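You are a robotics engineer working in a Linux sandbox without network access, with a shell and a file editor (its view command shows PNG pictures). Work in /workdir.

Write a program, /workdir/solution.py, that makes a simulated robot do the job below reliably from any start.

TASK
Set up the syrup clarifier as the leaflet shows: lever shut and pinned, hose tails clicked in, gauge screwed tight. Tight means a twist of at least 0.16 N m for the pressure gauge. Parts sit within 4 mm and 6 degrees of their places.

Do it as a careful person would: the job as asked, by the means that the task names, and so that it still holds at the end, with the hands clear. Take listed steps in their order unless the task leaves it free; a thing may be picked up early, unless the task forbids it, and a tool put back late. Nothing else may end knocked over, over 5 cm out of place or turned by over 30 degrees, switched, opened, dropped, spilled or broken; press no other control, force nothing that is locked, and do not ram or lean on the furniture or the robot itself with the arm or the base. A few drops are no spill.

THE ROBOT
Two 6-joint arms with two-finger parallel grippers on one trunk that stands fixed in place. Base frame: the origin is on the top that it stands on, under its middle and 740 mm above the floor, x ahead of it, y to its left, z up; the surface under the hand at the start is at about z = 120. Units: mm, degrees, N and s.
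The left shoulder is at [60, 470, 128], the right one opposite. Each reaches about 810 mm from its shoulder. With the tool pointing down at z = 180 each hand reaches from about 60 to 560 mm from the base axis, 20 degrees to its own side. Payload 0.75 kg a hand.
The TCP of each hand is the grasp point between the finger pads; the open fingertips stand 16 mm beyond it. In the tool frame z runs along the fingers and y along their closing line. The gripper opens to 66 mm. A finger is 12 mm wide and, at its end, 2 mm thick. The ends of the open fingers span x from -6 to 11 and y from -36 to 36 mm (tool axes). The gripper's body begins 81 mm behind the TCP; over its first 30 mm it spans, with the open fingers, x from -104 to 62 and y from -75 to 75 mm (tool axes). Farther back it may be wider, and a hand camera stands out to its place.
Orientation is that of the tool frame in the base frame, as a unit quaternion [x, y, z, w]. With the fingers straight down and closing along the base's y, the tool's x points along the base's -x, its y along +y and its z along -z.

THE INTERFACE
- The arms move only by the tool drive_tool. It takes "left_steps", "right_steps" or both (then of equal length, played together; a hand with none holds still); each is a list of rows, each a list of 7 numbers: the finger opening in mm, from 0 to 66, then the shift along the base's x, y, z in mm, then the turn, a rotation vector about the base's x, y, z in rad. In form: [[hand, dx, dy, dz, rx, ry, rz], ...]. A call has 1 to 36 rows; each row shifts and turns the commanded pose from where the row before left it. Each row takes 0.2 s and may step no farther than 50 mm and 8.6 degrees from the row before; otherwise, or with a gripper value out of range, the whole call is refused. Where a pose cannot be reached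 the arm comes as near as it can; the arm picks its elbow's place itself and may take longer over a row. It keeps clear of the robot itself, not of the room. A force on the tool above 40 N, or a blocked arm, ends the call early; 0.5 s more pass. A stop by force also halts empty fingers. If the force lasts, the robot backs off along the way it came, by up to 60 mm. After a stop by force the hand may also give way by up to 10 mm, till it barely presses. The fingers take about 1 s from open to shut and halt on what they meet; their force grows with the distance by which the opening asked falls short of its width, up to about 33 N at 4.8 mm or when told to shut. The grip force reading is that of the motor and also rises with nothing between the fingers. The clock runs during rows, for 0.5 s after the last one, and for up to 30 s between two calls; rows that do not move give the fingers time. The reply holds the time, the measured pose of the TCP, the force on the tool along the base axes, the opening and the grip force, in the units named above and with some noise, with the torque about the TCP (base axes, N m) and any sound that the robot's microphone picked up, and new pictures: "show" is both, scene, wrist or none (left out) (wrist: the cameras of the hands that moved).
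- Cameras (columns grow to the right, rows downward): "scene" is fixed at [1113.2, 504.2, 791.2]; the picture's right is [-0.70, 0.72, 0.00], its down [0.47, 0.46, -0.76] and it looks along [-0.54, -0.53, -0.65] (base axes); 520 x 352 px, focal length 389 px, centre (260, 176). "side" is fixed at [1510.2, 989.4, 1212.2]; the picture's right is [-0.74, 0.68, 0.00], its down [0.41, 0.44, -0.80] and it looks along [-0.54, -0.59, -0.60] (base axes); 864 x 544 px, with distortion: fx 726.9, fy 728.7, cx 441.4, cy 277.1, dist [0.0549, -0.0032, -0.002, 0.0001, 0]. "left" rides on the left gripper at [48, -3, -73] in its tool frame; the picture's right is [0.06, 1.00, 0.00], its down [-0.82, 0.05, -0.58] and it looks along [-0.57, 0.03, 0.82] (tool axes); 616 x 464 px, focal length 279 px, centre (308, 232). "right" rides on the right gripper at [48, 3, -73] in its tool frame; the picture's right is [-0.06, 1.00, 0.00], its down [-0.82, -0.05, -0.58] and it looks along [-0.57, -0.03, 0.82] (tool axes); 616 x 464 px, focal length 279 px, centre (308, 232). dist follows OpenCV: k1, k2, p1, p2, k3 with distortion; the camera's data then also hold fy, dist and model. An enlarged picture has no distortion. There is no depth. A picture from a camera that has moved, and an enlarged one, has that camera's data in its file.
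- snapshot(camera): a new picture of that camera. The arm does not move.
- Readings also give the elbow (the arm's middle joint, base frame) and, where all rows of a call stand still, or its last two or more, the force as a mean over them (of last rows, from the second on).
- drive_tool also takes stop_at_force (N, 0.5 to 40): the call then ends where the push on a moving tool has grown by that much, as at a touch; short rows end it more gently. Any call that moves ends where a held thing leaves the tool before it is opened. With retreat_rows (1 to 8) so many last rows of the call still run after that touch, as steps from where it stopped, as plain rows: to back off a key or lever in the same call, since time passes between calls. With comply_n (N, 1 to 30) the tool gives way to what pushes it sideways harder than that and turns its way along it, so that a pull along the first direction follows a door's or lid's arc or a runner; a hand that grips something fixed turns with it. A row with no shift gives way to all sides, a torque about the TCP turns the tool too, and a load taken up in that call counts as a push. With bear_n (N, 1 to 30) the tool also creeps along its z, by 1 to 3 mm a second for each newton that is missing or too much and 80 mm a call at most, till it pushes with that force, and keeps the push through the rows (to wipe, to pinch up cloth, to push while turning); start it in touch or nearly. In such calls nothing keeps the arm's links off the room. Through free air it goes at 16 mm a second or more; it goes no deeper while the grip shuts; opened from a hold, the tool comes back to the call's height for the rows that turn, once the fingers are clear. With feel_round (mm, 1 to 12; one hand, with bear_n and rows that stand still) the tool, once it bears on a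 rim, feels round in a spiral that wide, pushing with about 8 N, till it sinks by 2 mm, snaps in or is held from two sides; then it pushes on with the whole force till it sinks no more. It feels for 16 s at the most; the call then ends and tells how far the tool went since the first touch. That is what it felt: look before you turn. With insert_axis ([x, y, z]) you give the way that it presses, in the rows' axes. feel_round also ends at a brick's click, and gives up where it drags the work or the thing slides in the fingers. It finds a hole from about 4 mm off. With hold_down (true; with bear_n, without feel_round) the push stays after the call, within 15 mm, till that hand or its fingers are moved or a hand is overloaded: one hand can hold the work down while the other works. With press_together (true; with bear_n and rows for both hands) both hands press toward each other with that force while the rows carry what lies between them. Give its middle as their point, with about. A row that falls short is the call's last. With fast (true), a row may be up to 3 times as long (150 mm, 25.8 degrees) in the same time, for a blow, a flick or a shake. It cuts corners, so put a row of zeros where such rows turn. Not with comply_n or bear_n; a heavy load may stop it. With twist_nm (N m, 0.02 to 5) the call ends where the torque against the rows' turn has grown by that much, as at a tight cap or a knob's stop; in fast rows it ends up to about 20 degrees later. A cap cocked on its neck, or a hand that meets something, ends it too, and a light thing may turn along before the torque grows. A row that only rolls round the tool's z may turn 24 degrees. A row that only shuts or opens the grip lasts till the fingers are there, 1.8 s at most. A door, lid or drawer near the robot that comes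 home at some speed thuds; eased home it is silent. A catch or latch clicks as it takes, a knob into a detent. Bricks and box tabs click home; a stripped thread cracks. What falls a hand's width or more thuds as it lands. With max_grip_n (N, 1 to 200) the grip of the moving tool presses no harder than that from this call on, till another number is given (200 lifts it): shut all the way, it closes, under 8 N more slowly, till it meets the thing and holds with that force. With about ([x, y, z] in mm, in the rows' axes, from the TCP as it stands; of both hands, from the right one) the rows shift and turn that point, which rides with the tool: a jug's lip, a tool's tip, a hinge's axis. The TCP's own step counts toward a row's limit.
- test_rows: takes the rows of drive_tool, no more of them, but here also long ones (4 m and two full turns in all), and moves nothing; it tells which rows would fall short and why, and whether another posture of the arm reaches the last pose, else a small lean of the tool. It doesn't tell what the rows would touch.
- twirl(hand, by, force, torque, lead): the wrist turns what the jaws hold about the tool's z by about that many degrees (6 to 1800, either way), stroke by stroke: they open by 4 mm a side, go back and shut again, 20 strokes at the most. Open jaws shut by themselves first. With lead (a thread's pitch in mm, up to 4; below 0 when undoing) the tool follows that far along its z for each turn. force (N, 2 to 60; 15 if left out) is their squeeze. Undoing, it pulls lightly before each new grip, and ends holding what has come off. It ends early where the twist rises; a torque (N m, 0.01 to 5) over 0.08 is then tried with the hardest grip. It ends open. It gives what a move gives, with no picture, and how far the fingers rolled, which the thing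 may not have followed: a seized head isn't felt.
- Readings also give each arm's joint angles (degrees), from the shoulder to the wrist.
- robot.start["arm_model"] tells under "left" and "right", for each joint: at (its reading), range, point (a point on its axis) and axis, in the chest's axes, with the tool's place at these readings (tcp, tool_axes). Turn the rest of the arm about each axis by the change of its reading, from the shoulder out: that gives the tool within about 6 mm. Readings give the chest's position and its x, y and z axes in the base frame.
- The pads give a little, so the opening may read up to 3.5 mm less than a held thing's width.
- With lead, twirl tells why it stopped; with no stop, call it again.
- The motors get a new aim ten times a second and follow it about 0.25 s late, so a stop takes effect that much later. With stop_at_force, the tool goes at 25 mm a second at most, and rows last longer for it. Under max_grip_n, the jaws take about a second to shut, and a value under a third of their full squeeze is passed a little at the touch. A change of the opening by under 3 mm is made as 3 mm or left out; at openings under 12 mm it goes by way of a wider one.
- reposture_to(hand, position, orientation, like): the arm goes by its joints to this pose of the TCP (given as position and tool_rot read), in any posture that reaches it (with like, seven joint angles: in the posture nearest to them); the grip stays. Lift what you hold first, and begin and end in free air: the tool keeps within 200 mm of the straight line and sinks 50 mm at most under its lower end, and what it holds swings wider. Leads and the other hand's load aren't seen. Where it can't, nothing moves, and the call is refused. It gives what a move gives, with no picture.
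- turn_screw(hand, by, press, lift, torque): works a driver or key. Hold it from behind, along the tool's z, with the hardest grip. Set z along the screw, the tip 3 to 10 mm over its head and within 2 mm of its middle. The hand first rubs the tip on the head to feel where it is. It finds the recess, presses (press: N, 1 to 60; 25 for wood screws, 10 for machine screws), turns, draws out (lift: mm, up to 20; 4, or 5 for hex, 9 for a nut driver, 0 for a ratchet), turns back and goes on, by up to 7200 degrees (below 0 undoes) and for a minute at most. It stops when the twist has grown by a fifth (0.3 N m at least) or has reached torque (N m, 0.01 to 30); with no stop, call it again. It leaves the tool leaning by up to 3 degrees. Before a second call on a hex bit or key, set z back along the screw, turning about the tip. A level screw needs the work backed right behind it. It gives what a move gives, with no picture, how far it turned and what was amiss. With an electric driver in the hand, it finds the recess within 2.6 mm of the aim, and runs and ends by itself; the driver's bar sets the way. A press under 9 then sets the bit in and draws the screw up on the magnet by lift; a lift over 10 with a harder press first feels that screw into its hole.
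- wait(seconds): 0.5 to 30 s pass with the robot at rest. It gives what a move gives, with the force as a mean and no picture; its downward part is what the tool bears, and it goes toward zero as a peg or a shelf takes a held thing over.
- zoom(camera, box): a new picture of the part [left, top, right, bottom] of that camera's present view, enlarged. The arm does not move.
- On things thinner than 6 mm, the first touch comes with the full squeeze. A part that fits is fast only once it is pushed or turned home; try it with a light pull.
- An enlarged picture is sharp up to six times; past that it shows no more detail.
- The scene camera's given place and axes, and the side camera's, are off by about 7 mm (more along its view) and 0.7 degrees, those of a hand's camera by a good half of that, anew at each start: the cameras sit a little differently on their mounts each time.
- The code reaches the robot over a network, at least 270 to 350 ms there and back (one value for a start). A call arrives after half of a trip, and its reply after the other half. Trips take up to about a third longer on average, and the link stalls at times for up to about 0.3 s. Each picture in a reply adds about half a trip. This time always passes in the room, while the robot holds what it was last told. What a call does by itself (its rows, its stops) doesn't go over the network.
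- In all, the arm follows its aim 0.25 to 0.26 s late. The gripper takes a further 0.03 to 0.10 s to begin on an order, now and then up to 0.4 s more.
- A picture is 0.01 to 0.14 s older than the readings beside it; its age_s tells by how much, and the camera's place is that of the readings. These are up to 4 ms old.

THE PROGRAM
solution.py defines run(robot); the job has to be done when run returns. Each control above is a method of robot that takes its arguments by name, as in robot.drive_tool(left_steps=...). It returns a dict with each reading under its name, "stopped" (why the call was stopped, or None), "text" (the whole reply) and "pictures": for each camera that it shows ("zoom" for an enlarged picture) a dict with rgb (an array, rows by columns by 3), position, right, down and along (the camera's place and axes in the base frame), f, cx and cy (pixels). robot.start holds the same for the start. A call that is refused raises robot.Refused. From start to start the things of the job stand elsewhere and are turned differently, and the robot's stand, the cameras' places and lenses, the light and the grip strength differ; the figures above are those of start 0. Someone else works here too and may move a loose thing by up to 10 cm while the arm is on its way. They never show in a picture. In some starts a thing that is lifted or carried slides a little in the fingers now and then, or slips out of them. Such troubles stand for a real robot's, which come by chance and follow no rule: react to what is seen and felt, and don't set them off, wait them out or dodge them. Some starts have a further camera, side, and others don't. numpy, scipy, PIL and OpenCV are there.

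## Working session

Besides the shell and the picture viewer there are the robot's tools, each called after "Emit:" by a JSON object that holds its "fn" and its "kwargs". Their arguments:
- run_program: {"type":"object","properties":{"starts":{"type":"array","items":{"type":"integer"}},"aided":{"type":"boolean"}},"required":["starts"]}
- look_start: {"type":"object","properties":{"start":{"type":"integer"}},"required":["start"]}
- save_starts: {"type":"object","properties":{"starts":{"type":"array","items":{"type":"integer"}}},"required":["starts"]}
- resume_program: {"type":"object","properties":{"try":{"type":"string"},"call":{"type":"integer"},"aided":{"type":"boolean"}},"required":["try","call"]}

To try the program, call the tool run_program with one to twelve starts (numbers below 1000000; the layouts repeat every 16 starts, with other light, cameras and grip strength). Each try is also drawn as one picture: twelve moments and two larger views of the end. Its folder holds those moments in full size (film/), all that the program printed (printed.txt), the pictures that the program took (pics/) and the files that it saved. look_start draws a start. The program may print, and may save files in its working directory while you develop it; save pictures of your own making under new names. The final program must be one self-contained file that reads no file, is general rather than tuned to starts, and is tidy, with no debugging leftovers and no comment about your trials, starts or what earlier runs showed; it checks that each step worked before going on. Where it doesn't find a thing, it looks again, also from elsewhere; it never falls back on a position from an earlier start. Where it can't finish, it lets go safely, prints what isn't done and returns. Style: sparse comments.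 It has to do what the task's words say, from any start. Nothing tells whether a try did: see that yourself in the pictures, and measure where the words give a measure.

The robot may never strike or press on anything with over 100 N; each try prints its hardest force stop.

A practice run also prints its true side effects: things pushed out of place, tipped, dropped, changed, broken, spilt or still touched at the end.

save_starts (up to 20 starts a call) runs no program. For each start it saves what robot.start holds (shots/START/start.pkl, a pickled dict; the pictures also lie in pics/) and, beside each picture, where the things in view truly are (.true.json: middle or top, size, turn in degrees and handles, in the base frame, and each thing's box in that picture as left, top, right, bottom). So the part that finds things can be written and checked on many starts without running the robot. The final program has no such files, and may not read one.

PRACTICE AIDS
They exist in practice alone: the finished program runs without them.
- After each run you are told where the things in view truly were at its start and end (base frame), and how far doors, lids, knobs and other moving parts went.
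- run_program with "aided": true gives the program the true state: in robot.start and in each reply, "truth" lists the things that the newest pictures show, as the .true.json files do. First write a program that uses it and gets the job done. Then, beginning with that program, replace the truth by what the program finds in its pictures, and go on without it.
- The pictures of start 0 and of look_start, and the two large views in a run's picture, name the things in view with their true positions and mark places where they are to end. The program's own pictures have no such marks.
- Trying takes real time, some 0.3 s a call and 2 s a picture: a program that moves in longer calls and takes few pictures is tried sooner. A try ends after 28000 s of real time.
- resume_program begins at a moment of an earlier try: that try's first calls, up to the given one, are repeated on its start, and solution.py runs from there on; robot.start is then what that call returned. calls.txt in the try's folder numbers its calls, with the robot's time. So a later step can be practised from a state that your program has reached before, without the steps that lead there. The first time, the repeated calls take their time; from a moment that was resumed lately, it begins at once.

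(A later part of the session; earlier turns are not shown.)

```bash
cd /workdir; ls; ls src dev; wc -l src/*.py; cat solution.py
```

```text
dev
notes_starts.txt
pics
runs
shots
solution.py
src
src_035
start0
dev:
__pycache__
ba.py
ba2.py
build.py
cal.pkl
cal0.pkl
cal1.pkl
cal10.pkl
cal11.pkl
cal12.pkl
cal13.pkl
cal14.pkl
cal15.pkl
cal2.pkl
cal3.pkl
cal4.pkl
cal5.pkl
cal6.pkl
cal7.pkl
cal8.pkl
cal9.pkl
dims.py
edit.py
ex.py
final.py
geo.py
harness.py
kin.py
layouts.pkl
layouts.py
lg.py
lib.py
meas.pkl
models0.py
mont.py
pan0.pkl
pan1.pkl
pan10.pkl
pan11.pkl
pan12.pkl
pan13.pkl
pan14.pkl
pan15.pkl
pan2.pkl
pan3.pkl
pan4.pkl
pan5.pkl
pan6.pkl
pan7.pkl
pan8.pkl
pan9.pkl
par.sh
pic.py
pin0.pkl
pin1.pkl
pin10.pkl
pin11.pkl
pin12.pkl
pin13.pkl
pin14.pkl
pin15.pkl
pin2.pkl
pin3.pkl
pin4.pkl
pin5.pkl
pin6.pkl
pin7.pkl
pin8.pkl
pin9.pkl
plot.py
press_fit.pkl
replay.py
show.py
t1.py
t10.py
t11.py
t12.py
t13.py
t14.py
t15.py
t16.py
t17.py
t18.py
t19.py
t2.py
t20.py
t21.py
t22.py
t23.py
t24.py
t25.py
t26.py
t27.py
t28.py
t29.py
t3.py
t30.py
t31.py
t32.py
t33.py
t34.py
t35.py
t36.py
t37.py
t38.py
t39.py
t4.py
t40.py
t41.py
t42.py
t43.py
t44.py
t45.py
t46.py
t47.py
t48.py
t49.py
t5.py
t50.py
t51.py
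t52.py
t53.py
t54.py
t55.py
t56.py
t57.py
t58.py
t6.py
t7.py
t8.py
t9.py
truth.py

src:
a_geometry.py
b_things.py
c_vision.py
d_arms.py
e_cell.py
f_loose.py
f_press.py
g_handling.py
g_pan.py
h_plates.py
j_lever.py
k_plugs.py
m_job.py
z_trace.py
   212 src/a_geometry.py
    89 src/b_things.py
   238 src/c_vision.py
   203 src/d_arms.py
   301 src/e_cell.py
   142 src/f_loose.py
   149 src/f_press.py
   125 src/g_handling.py
   128 src/g_pan.py
   133 src/h_plates.py
    94 src/j_lever.py
   303 src/k_plugs.py
   112 src/m_job.py
    18 src/z_trace.py
  2247 total
import sys; sys.path.insert(0,'/workdir/dev')
from harness import *
def run(robot):
    c=begin(robot)
    try: work(c)
    finally: finish(c)
```

```bash
cd /workdir; python3 dev/build.py; cat src/a_geometry.py src/b_things.py src/c_vision.py
```

```text
"""Sets up the syrup clarifier: pan, plate stack, lever, pin, hose tails and gauge."""
import contextlib
import itertools

import cv2
import numpy as np
from scipy.optimize import least_squares
from scipy.spatial.transform import Rotation

# ---------------------------------------------------------------- poses (mm, degrees)


def turn(axis, degrees):
    c, s = np.cos(np.radians(degrees)), np.sin(np.radians(degrees))
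    i, j = (axis + 1) % 3, (axis + 2) % 3
    T = np.eye(4)
    T[i, i], T[i, j], T[j, i], T[j, j] = c, -s, s, c
    return T


def rx(degrees):
    return turn(0, degrees)


def ry(degrees):
    return turn(1, degrees)


def rz(degrees):
    return turn(2, degrees)


def at(x=0.0, y=0.0, z=0.0):
    T = np.eye(4)
    T[:3, 3] = x, y, z
    return T


def flat(x, y, yaw):
    return at(x, y) @ rz(yaw)


def inv(T):
    U = np.eye(4)
    U[:3, :3] = T[:3, :3].T
    U[:3, 3] = -U[:3, :3] @ T[:3, 3]
    return U


def apply(T, points):
    return np.asarray(points, float) @ T[:3, :3].T + T[:3, 3]


def twist(x):
    T = at(*x[:3])
    T[:3, :3] = cv2.Rodrigues(np.radians(np.array(x[3:], float)))[0]
    return T


def untwist(T):
    return np.r_[T[:3, 3], Rotation.from_matrix(T[:3, :3]).as_rotvec(degrees=True)]


def wrap(degrees):
    return (degrees + 180) % 360 - 180


def bearing(v):
    return np.degrees(np.arctan2(v[1], v[0]))


def yaw_of(T):
    return bearing(T[:3, 0])


def tilt_of(T):
    return np.degrees(np.arccos(np.clip(T[2, 2], -1, 1)))


def norm(v):
    return np.linalg.norm(v, axis=-1)


def between(A, B, s):
    x = untwist(inv(A) @ B)
    return A @ twist(x * s)


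def leaning(azimuth, tilt, roll=0.0):
    """Fingers down, leant toward the azimuth; with roll 0 the camera is on the lower side."""
    return rz(azimuth) @ ry(180 - tilt) @ rz(roll)


# ---------------------------------------------------------------- shapes


class Piece:
    """A convex solid between two polygons, or only the mouth of a hole."""

    def __init__(self, low, high, colour=None, smooth=False, solid=True):
        self.low, self.high, self.colour, self.smooth, self.solid = low, high, colour, smooth, solid

    def moved(self, T):
        return Piece(apply(T, self.low), apply(T, self.high), self.colour, self.smooth, self.solid)


def moved(T, pieces):
    return [p.moved(T) for p in pieces]


def prism(outline, z0, z1, colour=None, top=None, **kind):
    lift = lambda xy, z: np.c_[np.array(xy, float), np.full(len(xy), float(z))]
    return Piece(lift(outline, z0), lift(outline if top is None else top, z1), colour, **kind)


def rectangle(x0, x1, y0, y1):
    return [(x0, y0), (x1, y0), (x1, y1), (x0, y1)]


def box(x0, x1, y0, y1, z0, z1, colour=None):
    return prism(rectangle(x0, x1, y0, y1), z0, z1, colour)


def rod(x, y, radius, z0, z1, colour=None, top=None, solid=True):
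    a = np.arange(24) * np.pi / 12
    ring = np.c_[np.cos(a), np.sin(a)]
    return prism(ring * radius + (x, y), z0, z1, colour, ring * (top or radius) + (x, y), smooth=True, solid=solid)


def hole(x, y, radius, z):
    return rod(x, y, radius, z - 1, z, solid=False)


class Shape:
    """Pieces with points along their edges, for fitting to pictures and for clearance."""
    SIDES = 14

    def __init__(self, pieces, step=2.5):
        self.pieces = pieces
        edges, planes = [], []
        for p in pieces:
            low2, high2 = np.roll(p.low, -1, 0), np.roll(p.high, -1, 0)
            side = np.cross(low2 - p.low, p.high - p.low)
            side /= norm(side)[:, None]
            up = np.cross(p.high[1] - p.high[0], p.high[2] - p.high[1])
            up = np.tile(up / norm(up), (len(side), 1))
            no = np.zeros((len(side), 1))
            edges.append(np.c_[p.high, high2, side, up, no, no + p.solid])
            if p.solid:
                edges.append(np.c_[p.low, low2, side, -up, no, no + 1])
                edges.append(np.c_[p.low, p.high, side, np.roll(side, 1, 0), no + p.smooth, no + 1])
                k = 2 if len(side) > 12 else 1
                out = np.cross(np.roll(p.low, -k, 0) - p.low, p.high - p.low)[::k]
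                out = np.r_[out / norm(out)[:, None], up[:1], -up[:1]]
                faces = np.c_[out, (out * np.r_[p.low[::k], p.high[:1], p.low[:1]]).sum(1)]
                planes.append(faces[np.arange(self.SIDES) % len(faces)])
        self.planes = np.concatenate(planes).astype(np.float32)
        edges = np.concatenate(edges)
        span = edges[:, 3:6] - edges[:, :3]
        count = np.maximum(1, np.round(norm(span) / step)).astype(int)
        e, span = np.repeat(edges, count, 0), np.repeat(span, count, 0)
        points = e[:, :3] + span * np.concatenate([(np.arange(n) + 0.5) / n for n in count])[:, None]
        a, b, smooth = e[:, 6:9], e[:, 9:12], e[:, 12] > 0
        in1, in2, in3 = (self.distance(points + 0.4 * v) < 0 for v in (a - b, b - a, a + b))
        keep = np.where(smooth, ~in3, (~in1 & ~in2) | ((in1 ^ in2) & in3)) | (e[:, 13] == 0)
        self.points, self.along = points[keep], (span / norm(span)[:, None])[keep]
        self.face1, self.face2, self.smooth = a[keep], b[keep], smooth[keep]
        self.skin = self.points[np.unique((self.points // 5).astype(int), axis=0, return_index=True)[1]]
        self.low, self.high = points.min(0), points.max(0)
        self.middle, self.radius = (self.low + self.high) / 2, norm(self.high - self.low) / 2

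    def within(self, radius):
        """Keeps only the edges near the origin."""
        near = norm(self.points) < radius
        for name in ('points', 'along', 'face1', 'face2', 'smooth'):
            setattr(self, name, getattr(self, name)[near])
        return self

    def distance(self, points):
        d = points.astype(np.float32) @ self.planes[:, :3].T - self.planes[:, 3]
        return d.reshape(len(points), len(self.planes) // self.SIDES, self.SIDES).max(2).min(1)

    def hides(self, eye, points, margin):
        room = self.planes[:, 3] + np.float32(margin) - self.planes[:, :3] @ eye.astype(np.float32)
        rate = (points - eye).astype(np.float32) @ self.planes[:, :3].T
        rate[np.abs(rate) < 1e-6] = 1e-6
        t = (room / rate).reshape(len(points), len(self.planes) // self.SIDES, self.SIDES)
        enters = (rate < 0).reshape(t.shape)
        return (np.where(enters, t, 0).max(2) < np.minimum(np.where(enters, 1, t).min(2), 1)).any(1)

    def visible(self, eye):
        f1, f2 = (((eye - self.points) * f).sum(1) > 0 for f in (self.face1, self.face2))
        i = np.flatnonzero(np.where(self.smooth, f1 ^ f2, f1 | f2))
        return i[~self.hides(eye, self.points[i], -0.4)]


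def clearance(shape, T, others, limit=25.0):
    """The least gap between a shape and the table or the others, up to the limit."""
    least = min(limit, apply(T, shape.skin)[:, 2].min())
    for other, U in others:
        V = inv(U) @ T
        if norm(apply(V, shape.middle) - other.middle) > shape.radius + other.radius + least:
            continue
        for a, b, W in ((shape, other, V), (other, shape, inv(V))):
            points = apply(W, a.skin)
            near = max(least, 0)
            points = points[((points > b.low - near) & (points < b.high + near)).all(1)]
            if len(points):
                least = min(least, b.distance(points).min())
    return float(least)


# ---------------------------------------------------------------- the things of the job
# The press: origin under the head's inner face, x from head to cam, y from front to back.

PRESS_MIDDLE = (24.0, -12.5, 0.0)
PIVOT, PIN_HOLE = (104.7, 0.0), (104.7, -36.2)
LEVER_OPEN, LEVER_SHUT, KNOB = 30.0, -90.0, 79.8
SOCKETS = {'red': (-16.4, -50.3), 'blue': (-16.4, 50.3)}
PORT = (-68.7, 0.0)
SOCKET_TOP, PORT_TOP = 141.8, 139.0
PRESS = Shape([
    box(-94.6, 143.5, -99.8, 73.5, 0, 5.2), box(-32.4, 0, -67.4, 67.4, 5.2, 129.6), box(-85.9, -32.4, -15.8, 15.8, 103.4, 129.6),
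    *(rod(x, y, 10.5, 129.6, SOCKET_TOP, colour) for colour, (x, y) in SOCKETS.items()),
    *(hole(x, y, 6.1, SOCKET_TOP) for x, y in SOCKETS.values()),
    rod(*PORT, 9.6, 129.6, PORT_TOP, 'yellow'), hole(*PORT, 5.6, PORT_TOP),
    box(134.6, 142.3, -68, 68, 5.2, 117.1), box(94.4, 142.3, -50.2, 14, 117.8, 127.5), hole(*PIN_HOLE, 3.7, 127.5),
    box(0, 134.6, 54.3, 61.6, 94.4, 106.6), box(0, 134.6, -61.6, -54.3, 94.4, 106.6),
    rod(*PIVOT, 5, 5.2, 67.7), rod(*PIVOT, 4, 91.7, 117.8),
    prism([(81.2, -49.3), (81.2, 54), (73.6, 54), (73.6, -34.2), (80.2, -49.3)], 5.2, 11.2),
    box(0, 81.2, 54, 59, 5.2, 11.2), box(-90.4, -5.2, -95.3, -77.6, 5.2, 5.65)])
LEVER = Shape([box(-8.8, 88.6, -9, 9, 131.3, 139, 'red'), hole(36.2, 0, 3.7, 139), rod(0, -8, 22, 67.7, 91.7),
               rod(KNOB, 0, 9.1, 139, 168, top=11.2), rod(KNOB, 0, 11.2, 168, 172.4, top=7)])

# The plates: origin at the middle of the top edge, x across the thickness.
PLATE_KINDS = {'pad': (2, 0, 'white'), 'frame': (8, -29, 'yellow'), 'ribbed': (5, 29, 'green'), 'end': (7, 0, None)}
RACKED = ['pad'] * 4 + ['frame', 'frame', 'ribbed', 'end']
STACK = ['pad', 'frame', 'pad', 'ribbed', 'pad', 'frame', 'pad', 'end']
RACK_TOP, PRESS_TOP = 119.0, 129.6


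def plate_pieces(half, tab, colour):
    body = prism([(-40.6, -100), (40.6, -100), (50, -90.6), (50, 0), (-50, 0), (-50, -90.6)], -half, half, colour)
    upright = [body, box(-70, 70, -22.5, -10, -half, half, colour), box(tab - 11, tab + 11, 0, 22, -half, half, colour)]
    return moved(rz(90) @ rx(90), upright)


def rack_slot(i):
    return at(118.8 - 33.6 * i, 0, RACK_TOP)


PLATES = {kind: Shape(plate_pieces(*size)) for kind, size in PLATE_KINDS.items()}
RACK = Shape([box(-150, 150, -78.5, 78.5, 0, 6),
              box(140.3, 146.5, -65.8, 65.8, 6, 96.5), box(-146.5, -140.3, -65.8, 65.8, 6, 96.5),
              box(-140.3, 140.3, 54, 61.5, 84, 96.1), box(-140.3, 140.3, -61.5, -54, 84, 96.1)])

# The tray: origin under the middle of its block, y toward the gauge.
TRAY = Shape([box(-146, 45.4, -111, 111, 0, 11), box(-20, 20, -101, 101, 11, 41.3), hole(0, -82.8, 3.3, 41.3)])
TRAY_SEATS = {'red': at(0, -35.4, 41.3), 'blue': at(0, 15.2, 41.3), 'gauge': at(0, 75.9, 41.3)}

# Tails, gauge and pin: origin where they come to rest on their seat, z up their axis.
TAILS = {colour: Shape([rod(0, 0, 3.8, -11.3, -10.4, top=4.8), rod(0, 0, 4.8, -10.4, 0), rod(0, 0, 9.5, 0, 14.1, colour), rod(0, 0, 5.5, 14.1, 21.7),
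                        rod(0, 0, 5.5, 21.7, 28.2, top=4.6), rod(0, 0, 5.6, 28.2, 35.3, top=4.4)], 1.5) for colour in SOCKETS}
DIAL = 34.2
GAUGE = Shape([rod(0, 0, 2.9, -8, -6, top=3.9), rod(0, 0, 3.9, -6, 0),
               prism([rz(a)[:2, 0] * 7.5 for a in range(30, 390, 60)], 0, 14.5, 'yellow'),
               rod(0, 0, 20.9, -9.8, 9.8, 'black').moved(at(z=DIAL) @ rx(90))], 1.5)
PIN = Shape([rod(0, 0, 1.6, -24.3, -21.2, top=2.8), rod(0, 0, 2.8, -21.2, 0), rod(0, 0, 8.1, 0, 15.2, 'black'),
             rod(0, 0, 8.1, 15.2, 18.3, top=6)], 1.0)

# The pan: origin under its middle, y toward its nose.
PAN = Shape([box(-33.4, 33.4, -75.4, 75.4, 0, 1.3), box(-33.4, -32.1, -73, 73, 1.3, 12.6), box(32.1, 33.4, -73, 73, 1.3, 12.6),
             box(-31, 31, 74.1, 75.4, 1.3, 12.6), box(-31, 31, -75.4, -74.1, 1.3, 12.6), box(-15, 15, -78, -75.4, 2, 39.5)], 2.0)
PAN_TAB = Shape([box(-15, 15, -78, -75.4, 12.6, 39.5)], 1.0)
PAN_HOME = at(36.2, -20.4, 5.2)


def hand_shape(width):
    pieces = [prism([(-20, -75), (20, -75), (33, -20), (33, 20), (20, 75), (-20, 75), (-33, 20), (-33, -20)], -102, -77),
              box(-55, 20, -16, 16, -135, -102), rod(0, 0, 36, -235, -130),
              box(-105, -55, -22, 22, -130, -84), box(30, 63, -11, 11, -89, -69)]
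    finger = [prism(rectangle(-26, 22, 6.5, 28), -52, 16, top=rectangle(-1.5, 8.5, 0, 1.8)), box(-28, 24, 6.5, 28, -77, -52)]
    return Shape(pieces + both_fingers(finger, width), 3.0)


def both_fingers(finger, width):
    one = moved(at(y=width / 2), finger)
    return one + [Piece(p.low[::-1] * (1, -1, 1), p.high[::-1] * (1, -1, 1)) for p in one]


def finger_ends(width):
    finger = prism(rectangle(-16.1, 16.5, 4, 20.2), -25, 16, top=rectangle(-1.5, 8.55, 0, 1.75))
    return Shape(both_fingers([finger], width), 1.0)


UPPER_ARM_SHAPE = Shape([rod(0, 0, 32, 60, 320)], 10.0)
FOREARM_SHAPE = Shape([rod(0, 0, 32, -30, 190), rod(0, 0, 54, 190, 345)], 15.0)

# The leaflet leans on a foot along x, its face toward -y.
LEAFLET = Shape([prism(rectangle(-210, 210, -96.5, -92), 0, 265, 'white', top=rectangle(-210, 210, 55, 59)),
                 box(-210, 210, -92, 96.5, 0, 3)], 5.0)
# ---------------------------------------------------------------- pictures


class View:
    """A picture with the pose of its camera."""

    def __init__(self, camera, picture):
        self.camera, self.rgb = camera, np.asarray(picture['rgb'])
        self.image = cv2.GaussianBlur(self.rgb.astype(np.float32), (0, 0), 0.7)
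        self.image *= np.clip(120 / self.image.mean(), 0.8, 2.0)
        self.f, self.centre = picture['f'], np.array([picture['cx'], picture['cy']]) - 0.5
        self.size = np.array(self.rgb.shape[1::-1])
        self.given = at(*picture['position'])
        axes = np.stack([picture['right'], picture['down'], picture['along']], 1)
        self.given[:3, :3] = Rotation.from_matrix(axes).as_matrix()
        self.pose, self.hands = self.given, []

    def project(self, points):
        X = apply(inv(self.pose), points)
        return X[..., :2] / np.maximum(X[..., 2:], 1) * self.f + self.centre

    def shows(self, points, others=()):
        u = self.project(points)
        ok = ((u > 3) & (u < self.size - 4)).all(1)
        for shape, T, margin in [(*o, 0.8) for o in self.hands] + [(*o, -0.4) for o in others]:
            if ok.any():
                U = inv(T)
                ok[ok] = ~shape.hides(apply(U, self.pose[:3, 3]), apply(U, points[ok]), margin)
        return ok

    def outline(self, shape, T, others=()):
        """The shape's edge points that this view shows, with their pixels and normals."""
        i = shape.visible(apply(inv(T), self.pose[:3, 3]))
        i = i[self.shows(apply(T, shape.points[i]), others)]
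        points = apply(T, shape.points[i])
        u = self.project(points)
        t = self.project(apply(T, shape.points[i] + 0.1 * shape.along[i])) - u
        ok = norm(t) * norm(points - self.pose[:3, 3]) / self.f > 0.02
        t = t[ok] / norm(t[ok])[:, None]
        return i[ok], u[ok], np.c_[-t[:, 1], t[:, 0]]

    def edges(self, u, normal, radius):
        """For each pixel, how far along its normal the likeliest edge lies, and its weight."""
        step = 0.5 if radius < 8 else 1.0
        s = np.arange(-radius - 1, radius + 1.01, step)
        profile = 0
        for k in (-1.5, 0, 1.5):
            grid = (u[:, None] + normal[:, None] * s[:, None] + normal[:, None, ::-1] * (k, -k)).astype(np.float32)
            profile = profile + cv2.remap(self.image, grid, None, cv2.INTER_LINEAR, borderMode=cv2.BORDER_REPLICATE)
        k = int(1 / step)
        s, g = s[k:-k], norm(profile[:, 2 * k:] - profile[:, :-2 * k]) / 3
        peak = np.zeros(g.shape, bool)
        peak[:, 1:-1] = (g[:, 1:-1] >= g[:, :-2]) & (g[:, 1:-1] > g[:, 2:])
        score = np.where(peak & (g > 10), g / (g + 25) * np.exp(-0.5 * (s / (0.6 * radius)) ** 2), 0)
        i, j = np.arange(len(u)), np.clip(score.argmax(1), 1, len(s) - 2)
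        a, b, c = g[i, j - 1], g[i, j], g[i, j + 1]
        offset = s[j] + step * np.clip(0.5 * (a - c) / np.minimum(a - 2 * b + c, -1e-6), -0.5, 0.5)
        return offset, np.where(score[i, j] > 0, b / (b + 25), 0)

    def slopes(self, T, points, normal):
        """How each point moves along its normal under a small twist of the shape."""
        V = inv(self.pose) @ T
        X = apply(V, points)
        g = (np.c_[normal, -(normal * X[:, :2]).sum(1) / X[:, 2]] * self.f / X[:, 2:]) @ V[:3, :3]
        return np.c_[g, np.radians(np.cross(points, g))]

    def level(self, z, xs, ys):
        """The picture laid on the plane at height z."""
        X, Y = np.meshgrid(xs, ys, indexing='ij')
        u = self.project(np.stack([X, Y, np.full(X.shape, z)], -1)).astype(np.float32)
        return cv2.remap(self.image, u, None, cv2.INTER_LINEAR, borderMode=cv2.BORDER_REPLICATE)


def colour_score(image, colour):
    r, g, b = np.moveaxis(image, -1, 0)
    total = r + g + b + 30
    score = {'red': lambda: ((r - np.maximum(g, b)) / total - 0.15) / 0.15,
             'blue': lambda: ((b - np.maximum(r, g)) / total - 0.08) / 0.12,
             'yellow': lambda: ((np.minimum(r, g) - b) / total - 0.1) / 0.1,
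             'green': lambda: ((g - np.maximum(r, b)) / total - 0.06) / 0.08,
             'white': lambda: (image.min(-1) / (image.max(-1) + 10) - 0.7) / 0.12 * (total > 360),
             'black': lambda: (110 - image.max(-1)) / 45}[colour]()
    return np.clip(score, 0, 1).astype(np.float32)


def edge_scores(image):
    """How clearly an edge of each of twelve directions passes each pixel."""
    gx, gy = (cv2.Sobel(image, cv2.CV_32F, *d) / 4 for d in ((1, 0), (0, 1)))
    a, b, c = (gx * gx).sum(2), (gy * gy).sum(2), (gx * gy).sum(2)
    strength, angle = np.sqrt(a + b), 0.5 * np.arctan2(2 * c, a - b)
    scores = []
    for k in range(12):
        e = (strength / (strength + 25) * np.abs(np.cos(angle - k * np.pi / 12)) ** 16).astype(np.float32)
        e = cv2.GaussianBlur(cv2.dilate(e, np.ones((3, 3))), (0, 0), 1.0)
        scores.append(e - 0.7 * cv2.GaussianBlur(e, (0, 0), 6))
    return scores


def direction_bin(nx, ny):
    return np.round(np.arctan2(ny, nx) / (np.pi / 12)).astype(int) % 12


def some(indices, count):
    return np.random.RandomState(0).permutation(indices)[:count]


def search(shape, view, region, stances, cell=2.0, count=1):
    """The likeliest poses in the region (x0, x1, y0, y1) of the table, by edges and colours."""
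    eye = view.pose[:3, 3] - (np.mean(region[:2]), np.mean(region[2:]), 0)
    marks = {}
    for p in shape.pieces:
        if p.colour:
            corners = np.r_[p.low, p.high]
            marks.setdefault(p.colour, []).extend(0.5 * (corners[::1 + len(corners) // 9] + corners.mean(0)))
    pad, pitch = int(max(norm(apply(T, shape.skin)[:, :2]).max() for T in stances[:4]) / cell) + 16, 4 * cell
    xs, ys = (np.arange(a - pad * cell, b + pad * cell, cell) for a, b in (region[:2], region[2:]))
    nx, ny = len(xs) - 2 * pad, len(ys) - 2 * pad
    maps = {}

    def layer(z, kind):
        if (z, kind) not in maps:
            image = view.level(z, xs, ys)
            if isinstance(kind, str):
                maps[z, kind] = cv2.blur(colour_score(image, kind), (3, 3))
            else:
                maps.update({(z, k): e for k, e in enumerate(edge_scores(image))})
        return maps[z, kind]

    found = []
    for T in stances:
        i = some(shape.visible(apply(inv(T), eye)), 250)
        points, along = apply(T, shape.points[i]), shape.along[i] @ T[:3, :3].T
        along = along - (points - eye) * along[:, 2:] / (points - eye)[:, 2:]
        groups = [(points, direction_bin(along[:, 0], -along[:, 1]), 3.0 / len(i))]
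        groups += [(apply(T, m), [c] * len(m), 1.0 / len(m) / len(marks)) for c, m in marks.items()]
        score = np.zeros((nx, ny), np.float32)
        for points, kinds, weight in groups:
            zs = pitch * np.round(points[:, 2:] / pitch)
            cells = np.round((points + (points - eye) * (zs - points[:, 2:]) / (points - eye)[:, 2:]) / cell).astype(int)
            part = np.zeros_like(score)
            for (i, j, _), z, kind in zip(np.clip(cells + pad, 0, 2 * pad), zs[:, 0], kinds):
                part += layer(z, kind)[i:i + nx, j:j + ny]
            score += weight * part
        i, j = np.unravel_index(score.argmax(), score.shape)
        found.append((float(score[i, j]), at(xs[i + pad], ys[j + pad]) @ T))
    best = []
    for score, T in sorted(found, key=lambda f: -f[0]):
        if len(best) < count and all(norm(untwist(inv(U) @ T)) > 20 for _, U in best):
            best.append((score, T))
    return best


def align(shape, T, view, spread, others=(), reach=40, count=3):
    """First matches in one view: outlines of poses drawn from the spread are slid over the picture."""
    i, u, normal = view.outline(shape, T, others)
    if len(i) < 12:
        return [T]
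    k = some(len(i), 300)
    points, u, bins = shape.points[i[k]], u[k], direction_bin(normal[k, 0], normal[k, 1])
    maps, matches = [np.pad(e, reach + 80) for e in edge_scores(view.image)], []
    for x in np.random.RandomState(0).multivariate_normal(np.zeros(6), spread, 48) * np.linspace(0, 1, 48)[:, None] ** 0.5:
        v = view.project(apply(T @ twist(x), points))
        v = np.clip(v + (u - v).mean(0), -79, view.size + 78)
        score = sum(maps[b][y:y + 2 * reach + 1, x:x + 2 * reach + 1] for (x, y), b in zip(v.round().astype(int) + 80, bins))
        y, x = np.unravel_index(score.argmax(), score.shape)
        matches.append((score[y, x], v + (x - reach, y - reach)))
    chosen, poses, prior = [], [], np.linalg.inv(spread)
    for _, v in sorted(matches, key=lambda m: -m[0]):
        if len(chosen) < count and all(norm(v - w).mean() > 7 for w in chosen):
            chosen.append(v)
            U = T
            for _ in range(4):
                miss = (v - view.project(apply(U, points))).T.ravel()
                J = np.concatenate([view.slopes(U, points, np.tile(e, (len(points), 1))) for e in np.eye(2)])
                U = U @ twist(np.linalg.solve(J.T @ J / len(J) + prior, J.T @ miss / len(J) - prior @ untwist(inv(T) @ U)))
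            poses.append(U)
    return poses


def slide(shape, poses, views, span, step=1.25, others=()):
    """Shifts each pose through a cube to where it best meets the edges in all views. Gives the results, best first."""
    grid = np.mgrid[-span:span + 0.1:step, -span:span + 0.1:step, -span:span + 0.1:step].reshape(3, -1).T
    middle, layers = np.mean([apply(T, shape.middle) for T in poses], 0), []
    grid = grid[grid[:, 2] + middle[2] > -5]
    for view in views:
        shifts = np.round(view.project(middle + grid) - view.project(middle)).astype(int)
        reach = min(np.abs(shifts).max(), 90)
        layers.append((view, [np.pad(e, reach + 80) for e in edge_scores(view.image)], reach, np.clip(shifts + reach, 0, 2 * reach)))
    found = []
    for T in poses:
        total = np.where(grid[:, 2] + apply(T, shape.skin)[:, 2].min() > -3, 0.0, -9.0)
        for view, maps, reach, shifts in layers:
            _, u, normal = view.outline(shape, T, others)
            k = some(len(u), 160)
            corners = zip(u[k].round().astype(int) + 80, direction_bin(normal[k, 0], normal[k, 1]))
            if len(k) > 12:
                total += sum(maps[b][y:y + 2 * reach + 1, x:x + 2 * reach + 1] for (x, y), b in corners)[shifts[:, 1], shifts[:, 0]] / len(k)
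        found.append((total.max(), at(*grid[total.argmax()]) @ T))
    return [T for _, T in sorted(found, key=lambda f: -f[0])]


def fit(shape, T, views, spread, others=(), radii=(8, 6, 4, 3, 2.5)):
    """Refines a pose by the edges in the views. Gives it, the information on it, and the share of edges met."""
    start, prior = T, np.linalg.inv(spread)
    for radius in radii:
        rows = []
        for view in views:
            i, u, normal = view.outline(shape, T, others)
            if len(i):
                rows.append(np.c_[view.slopes(T, shape.points[i], normal), np.stack(view.edges(u, normal, radius), 1)])
        if sum(map(len, rows)) < 12:
            return start, np.zeros((6, 6)), 0.0
        rows = np.concatenate(rows)
        J, miss, weight = rows[:, :6], rows[:, 6], rows[:, 7] / radius ** 2 * 2
        x, sofar = np.zeros(6), untwist(inv(start) @ T)
        for _ in range(5):
            w = weight / (1 + ((miss - J @ x) / (0.3 * radius)) ** 2) ** 2
            information = J.T @ (J * w[:, None])
            x = np.linalg.solve(information + prior, J.T @ (w * miss) - prior @ sofar)
        T = T @ twist(x)
    return T, information, float(np.mean((np.abs(miss - J @ x) < 0.4 * radii[-1]) & (weight > 0)))


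def best_fit(shape, starts, *arguments):
    return max((fit(shape, T, *arguments) for T in starts), key=lambda found: found[2])


def spread_of(*deviations):
    return np.diag(np.square(np.array(deviations, float)))


def pivoted(spread, point):
    """The same spread, with its turns about the point."""
    J = np.eye(6)
    J[:3, 3:] = np.radians(np.cross(np.eye(3), point))
    return J @ spread @ J.T
```

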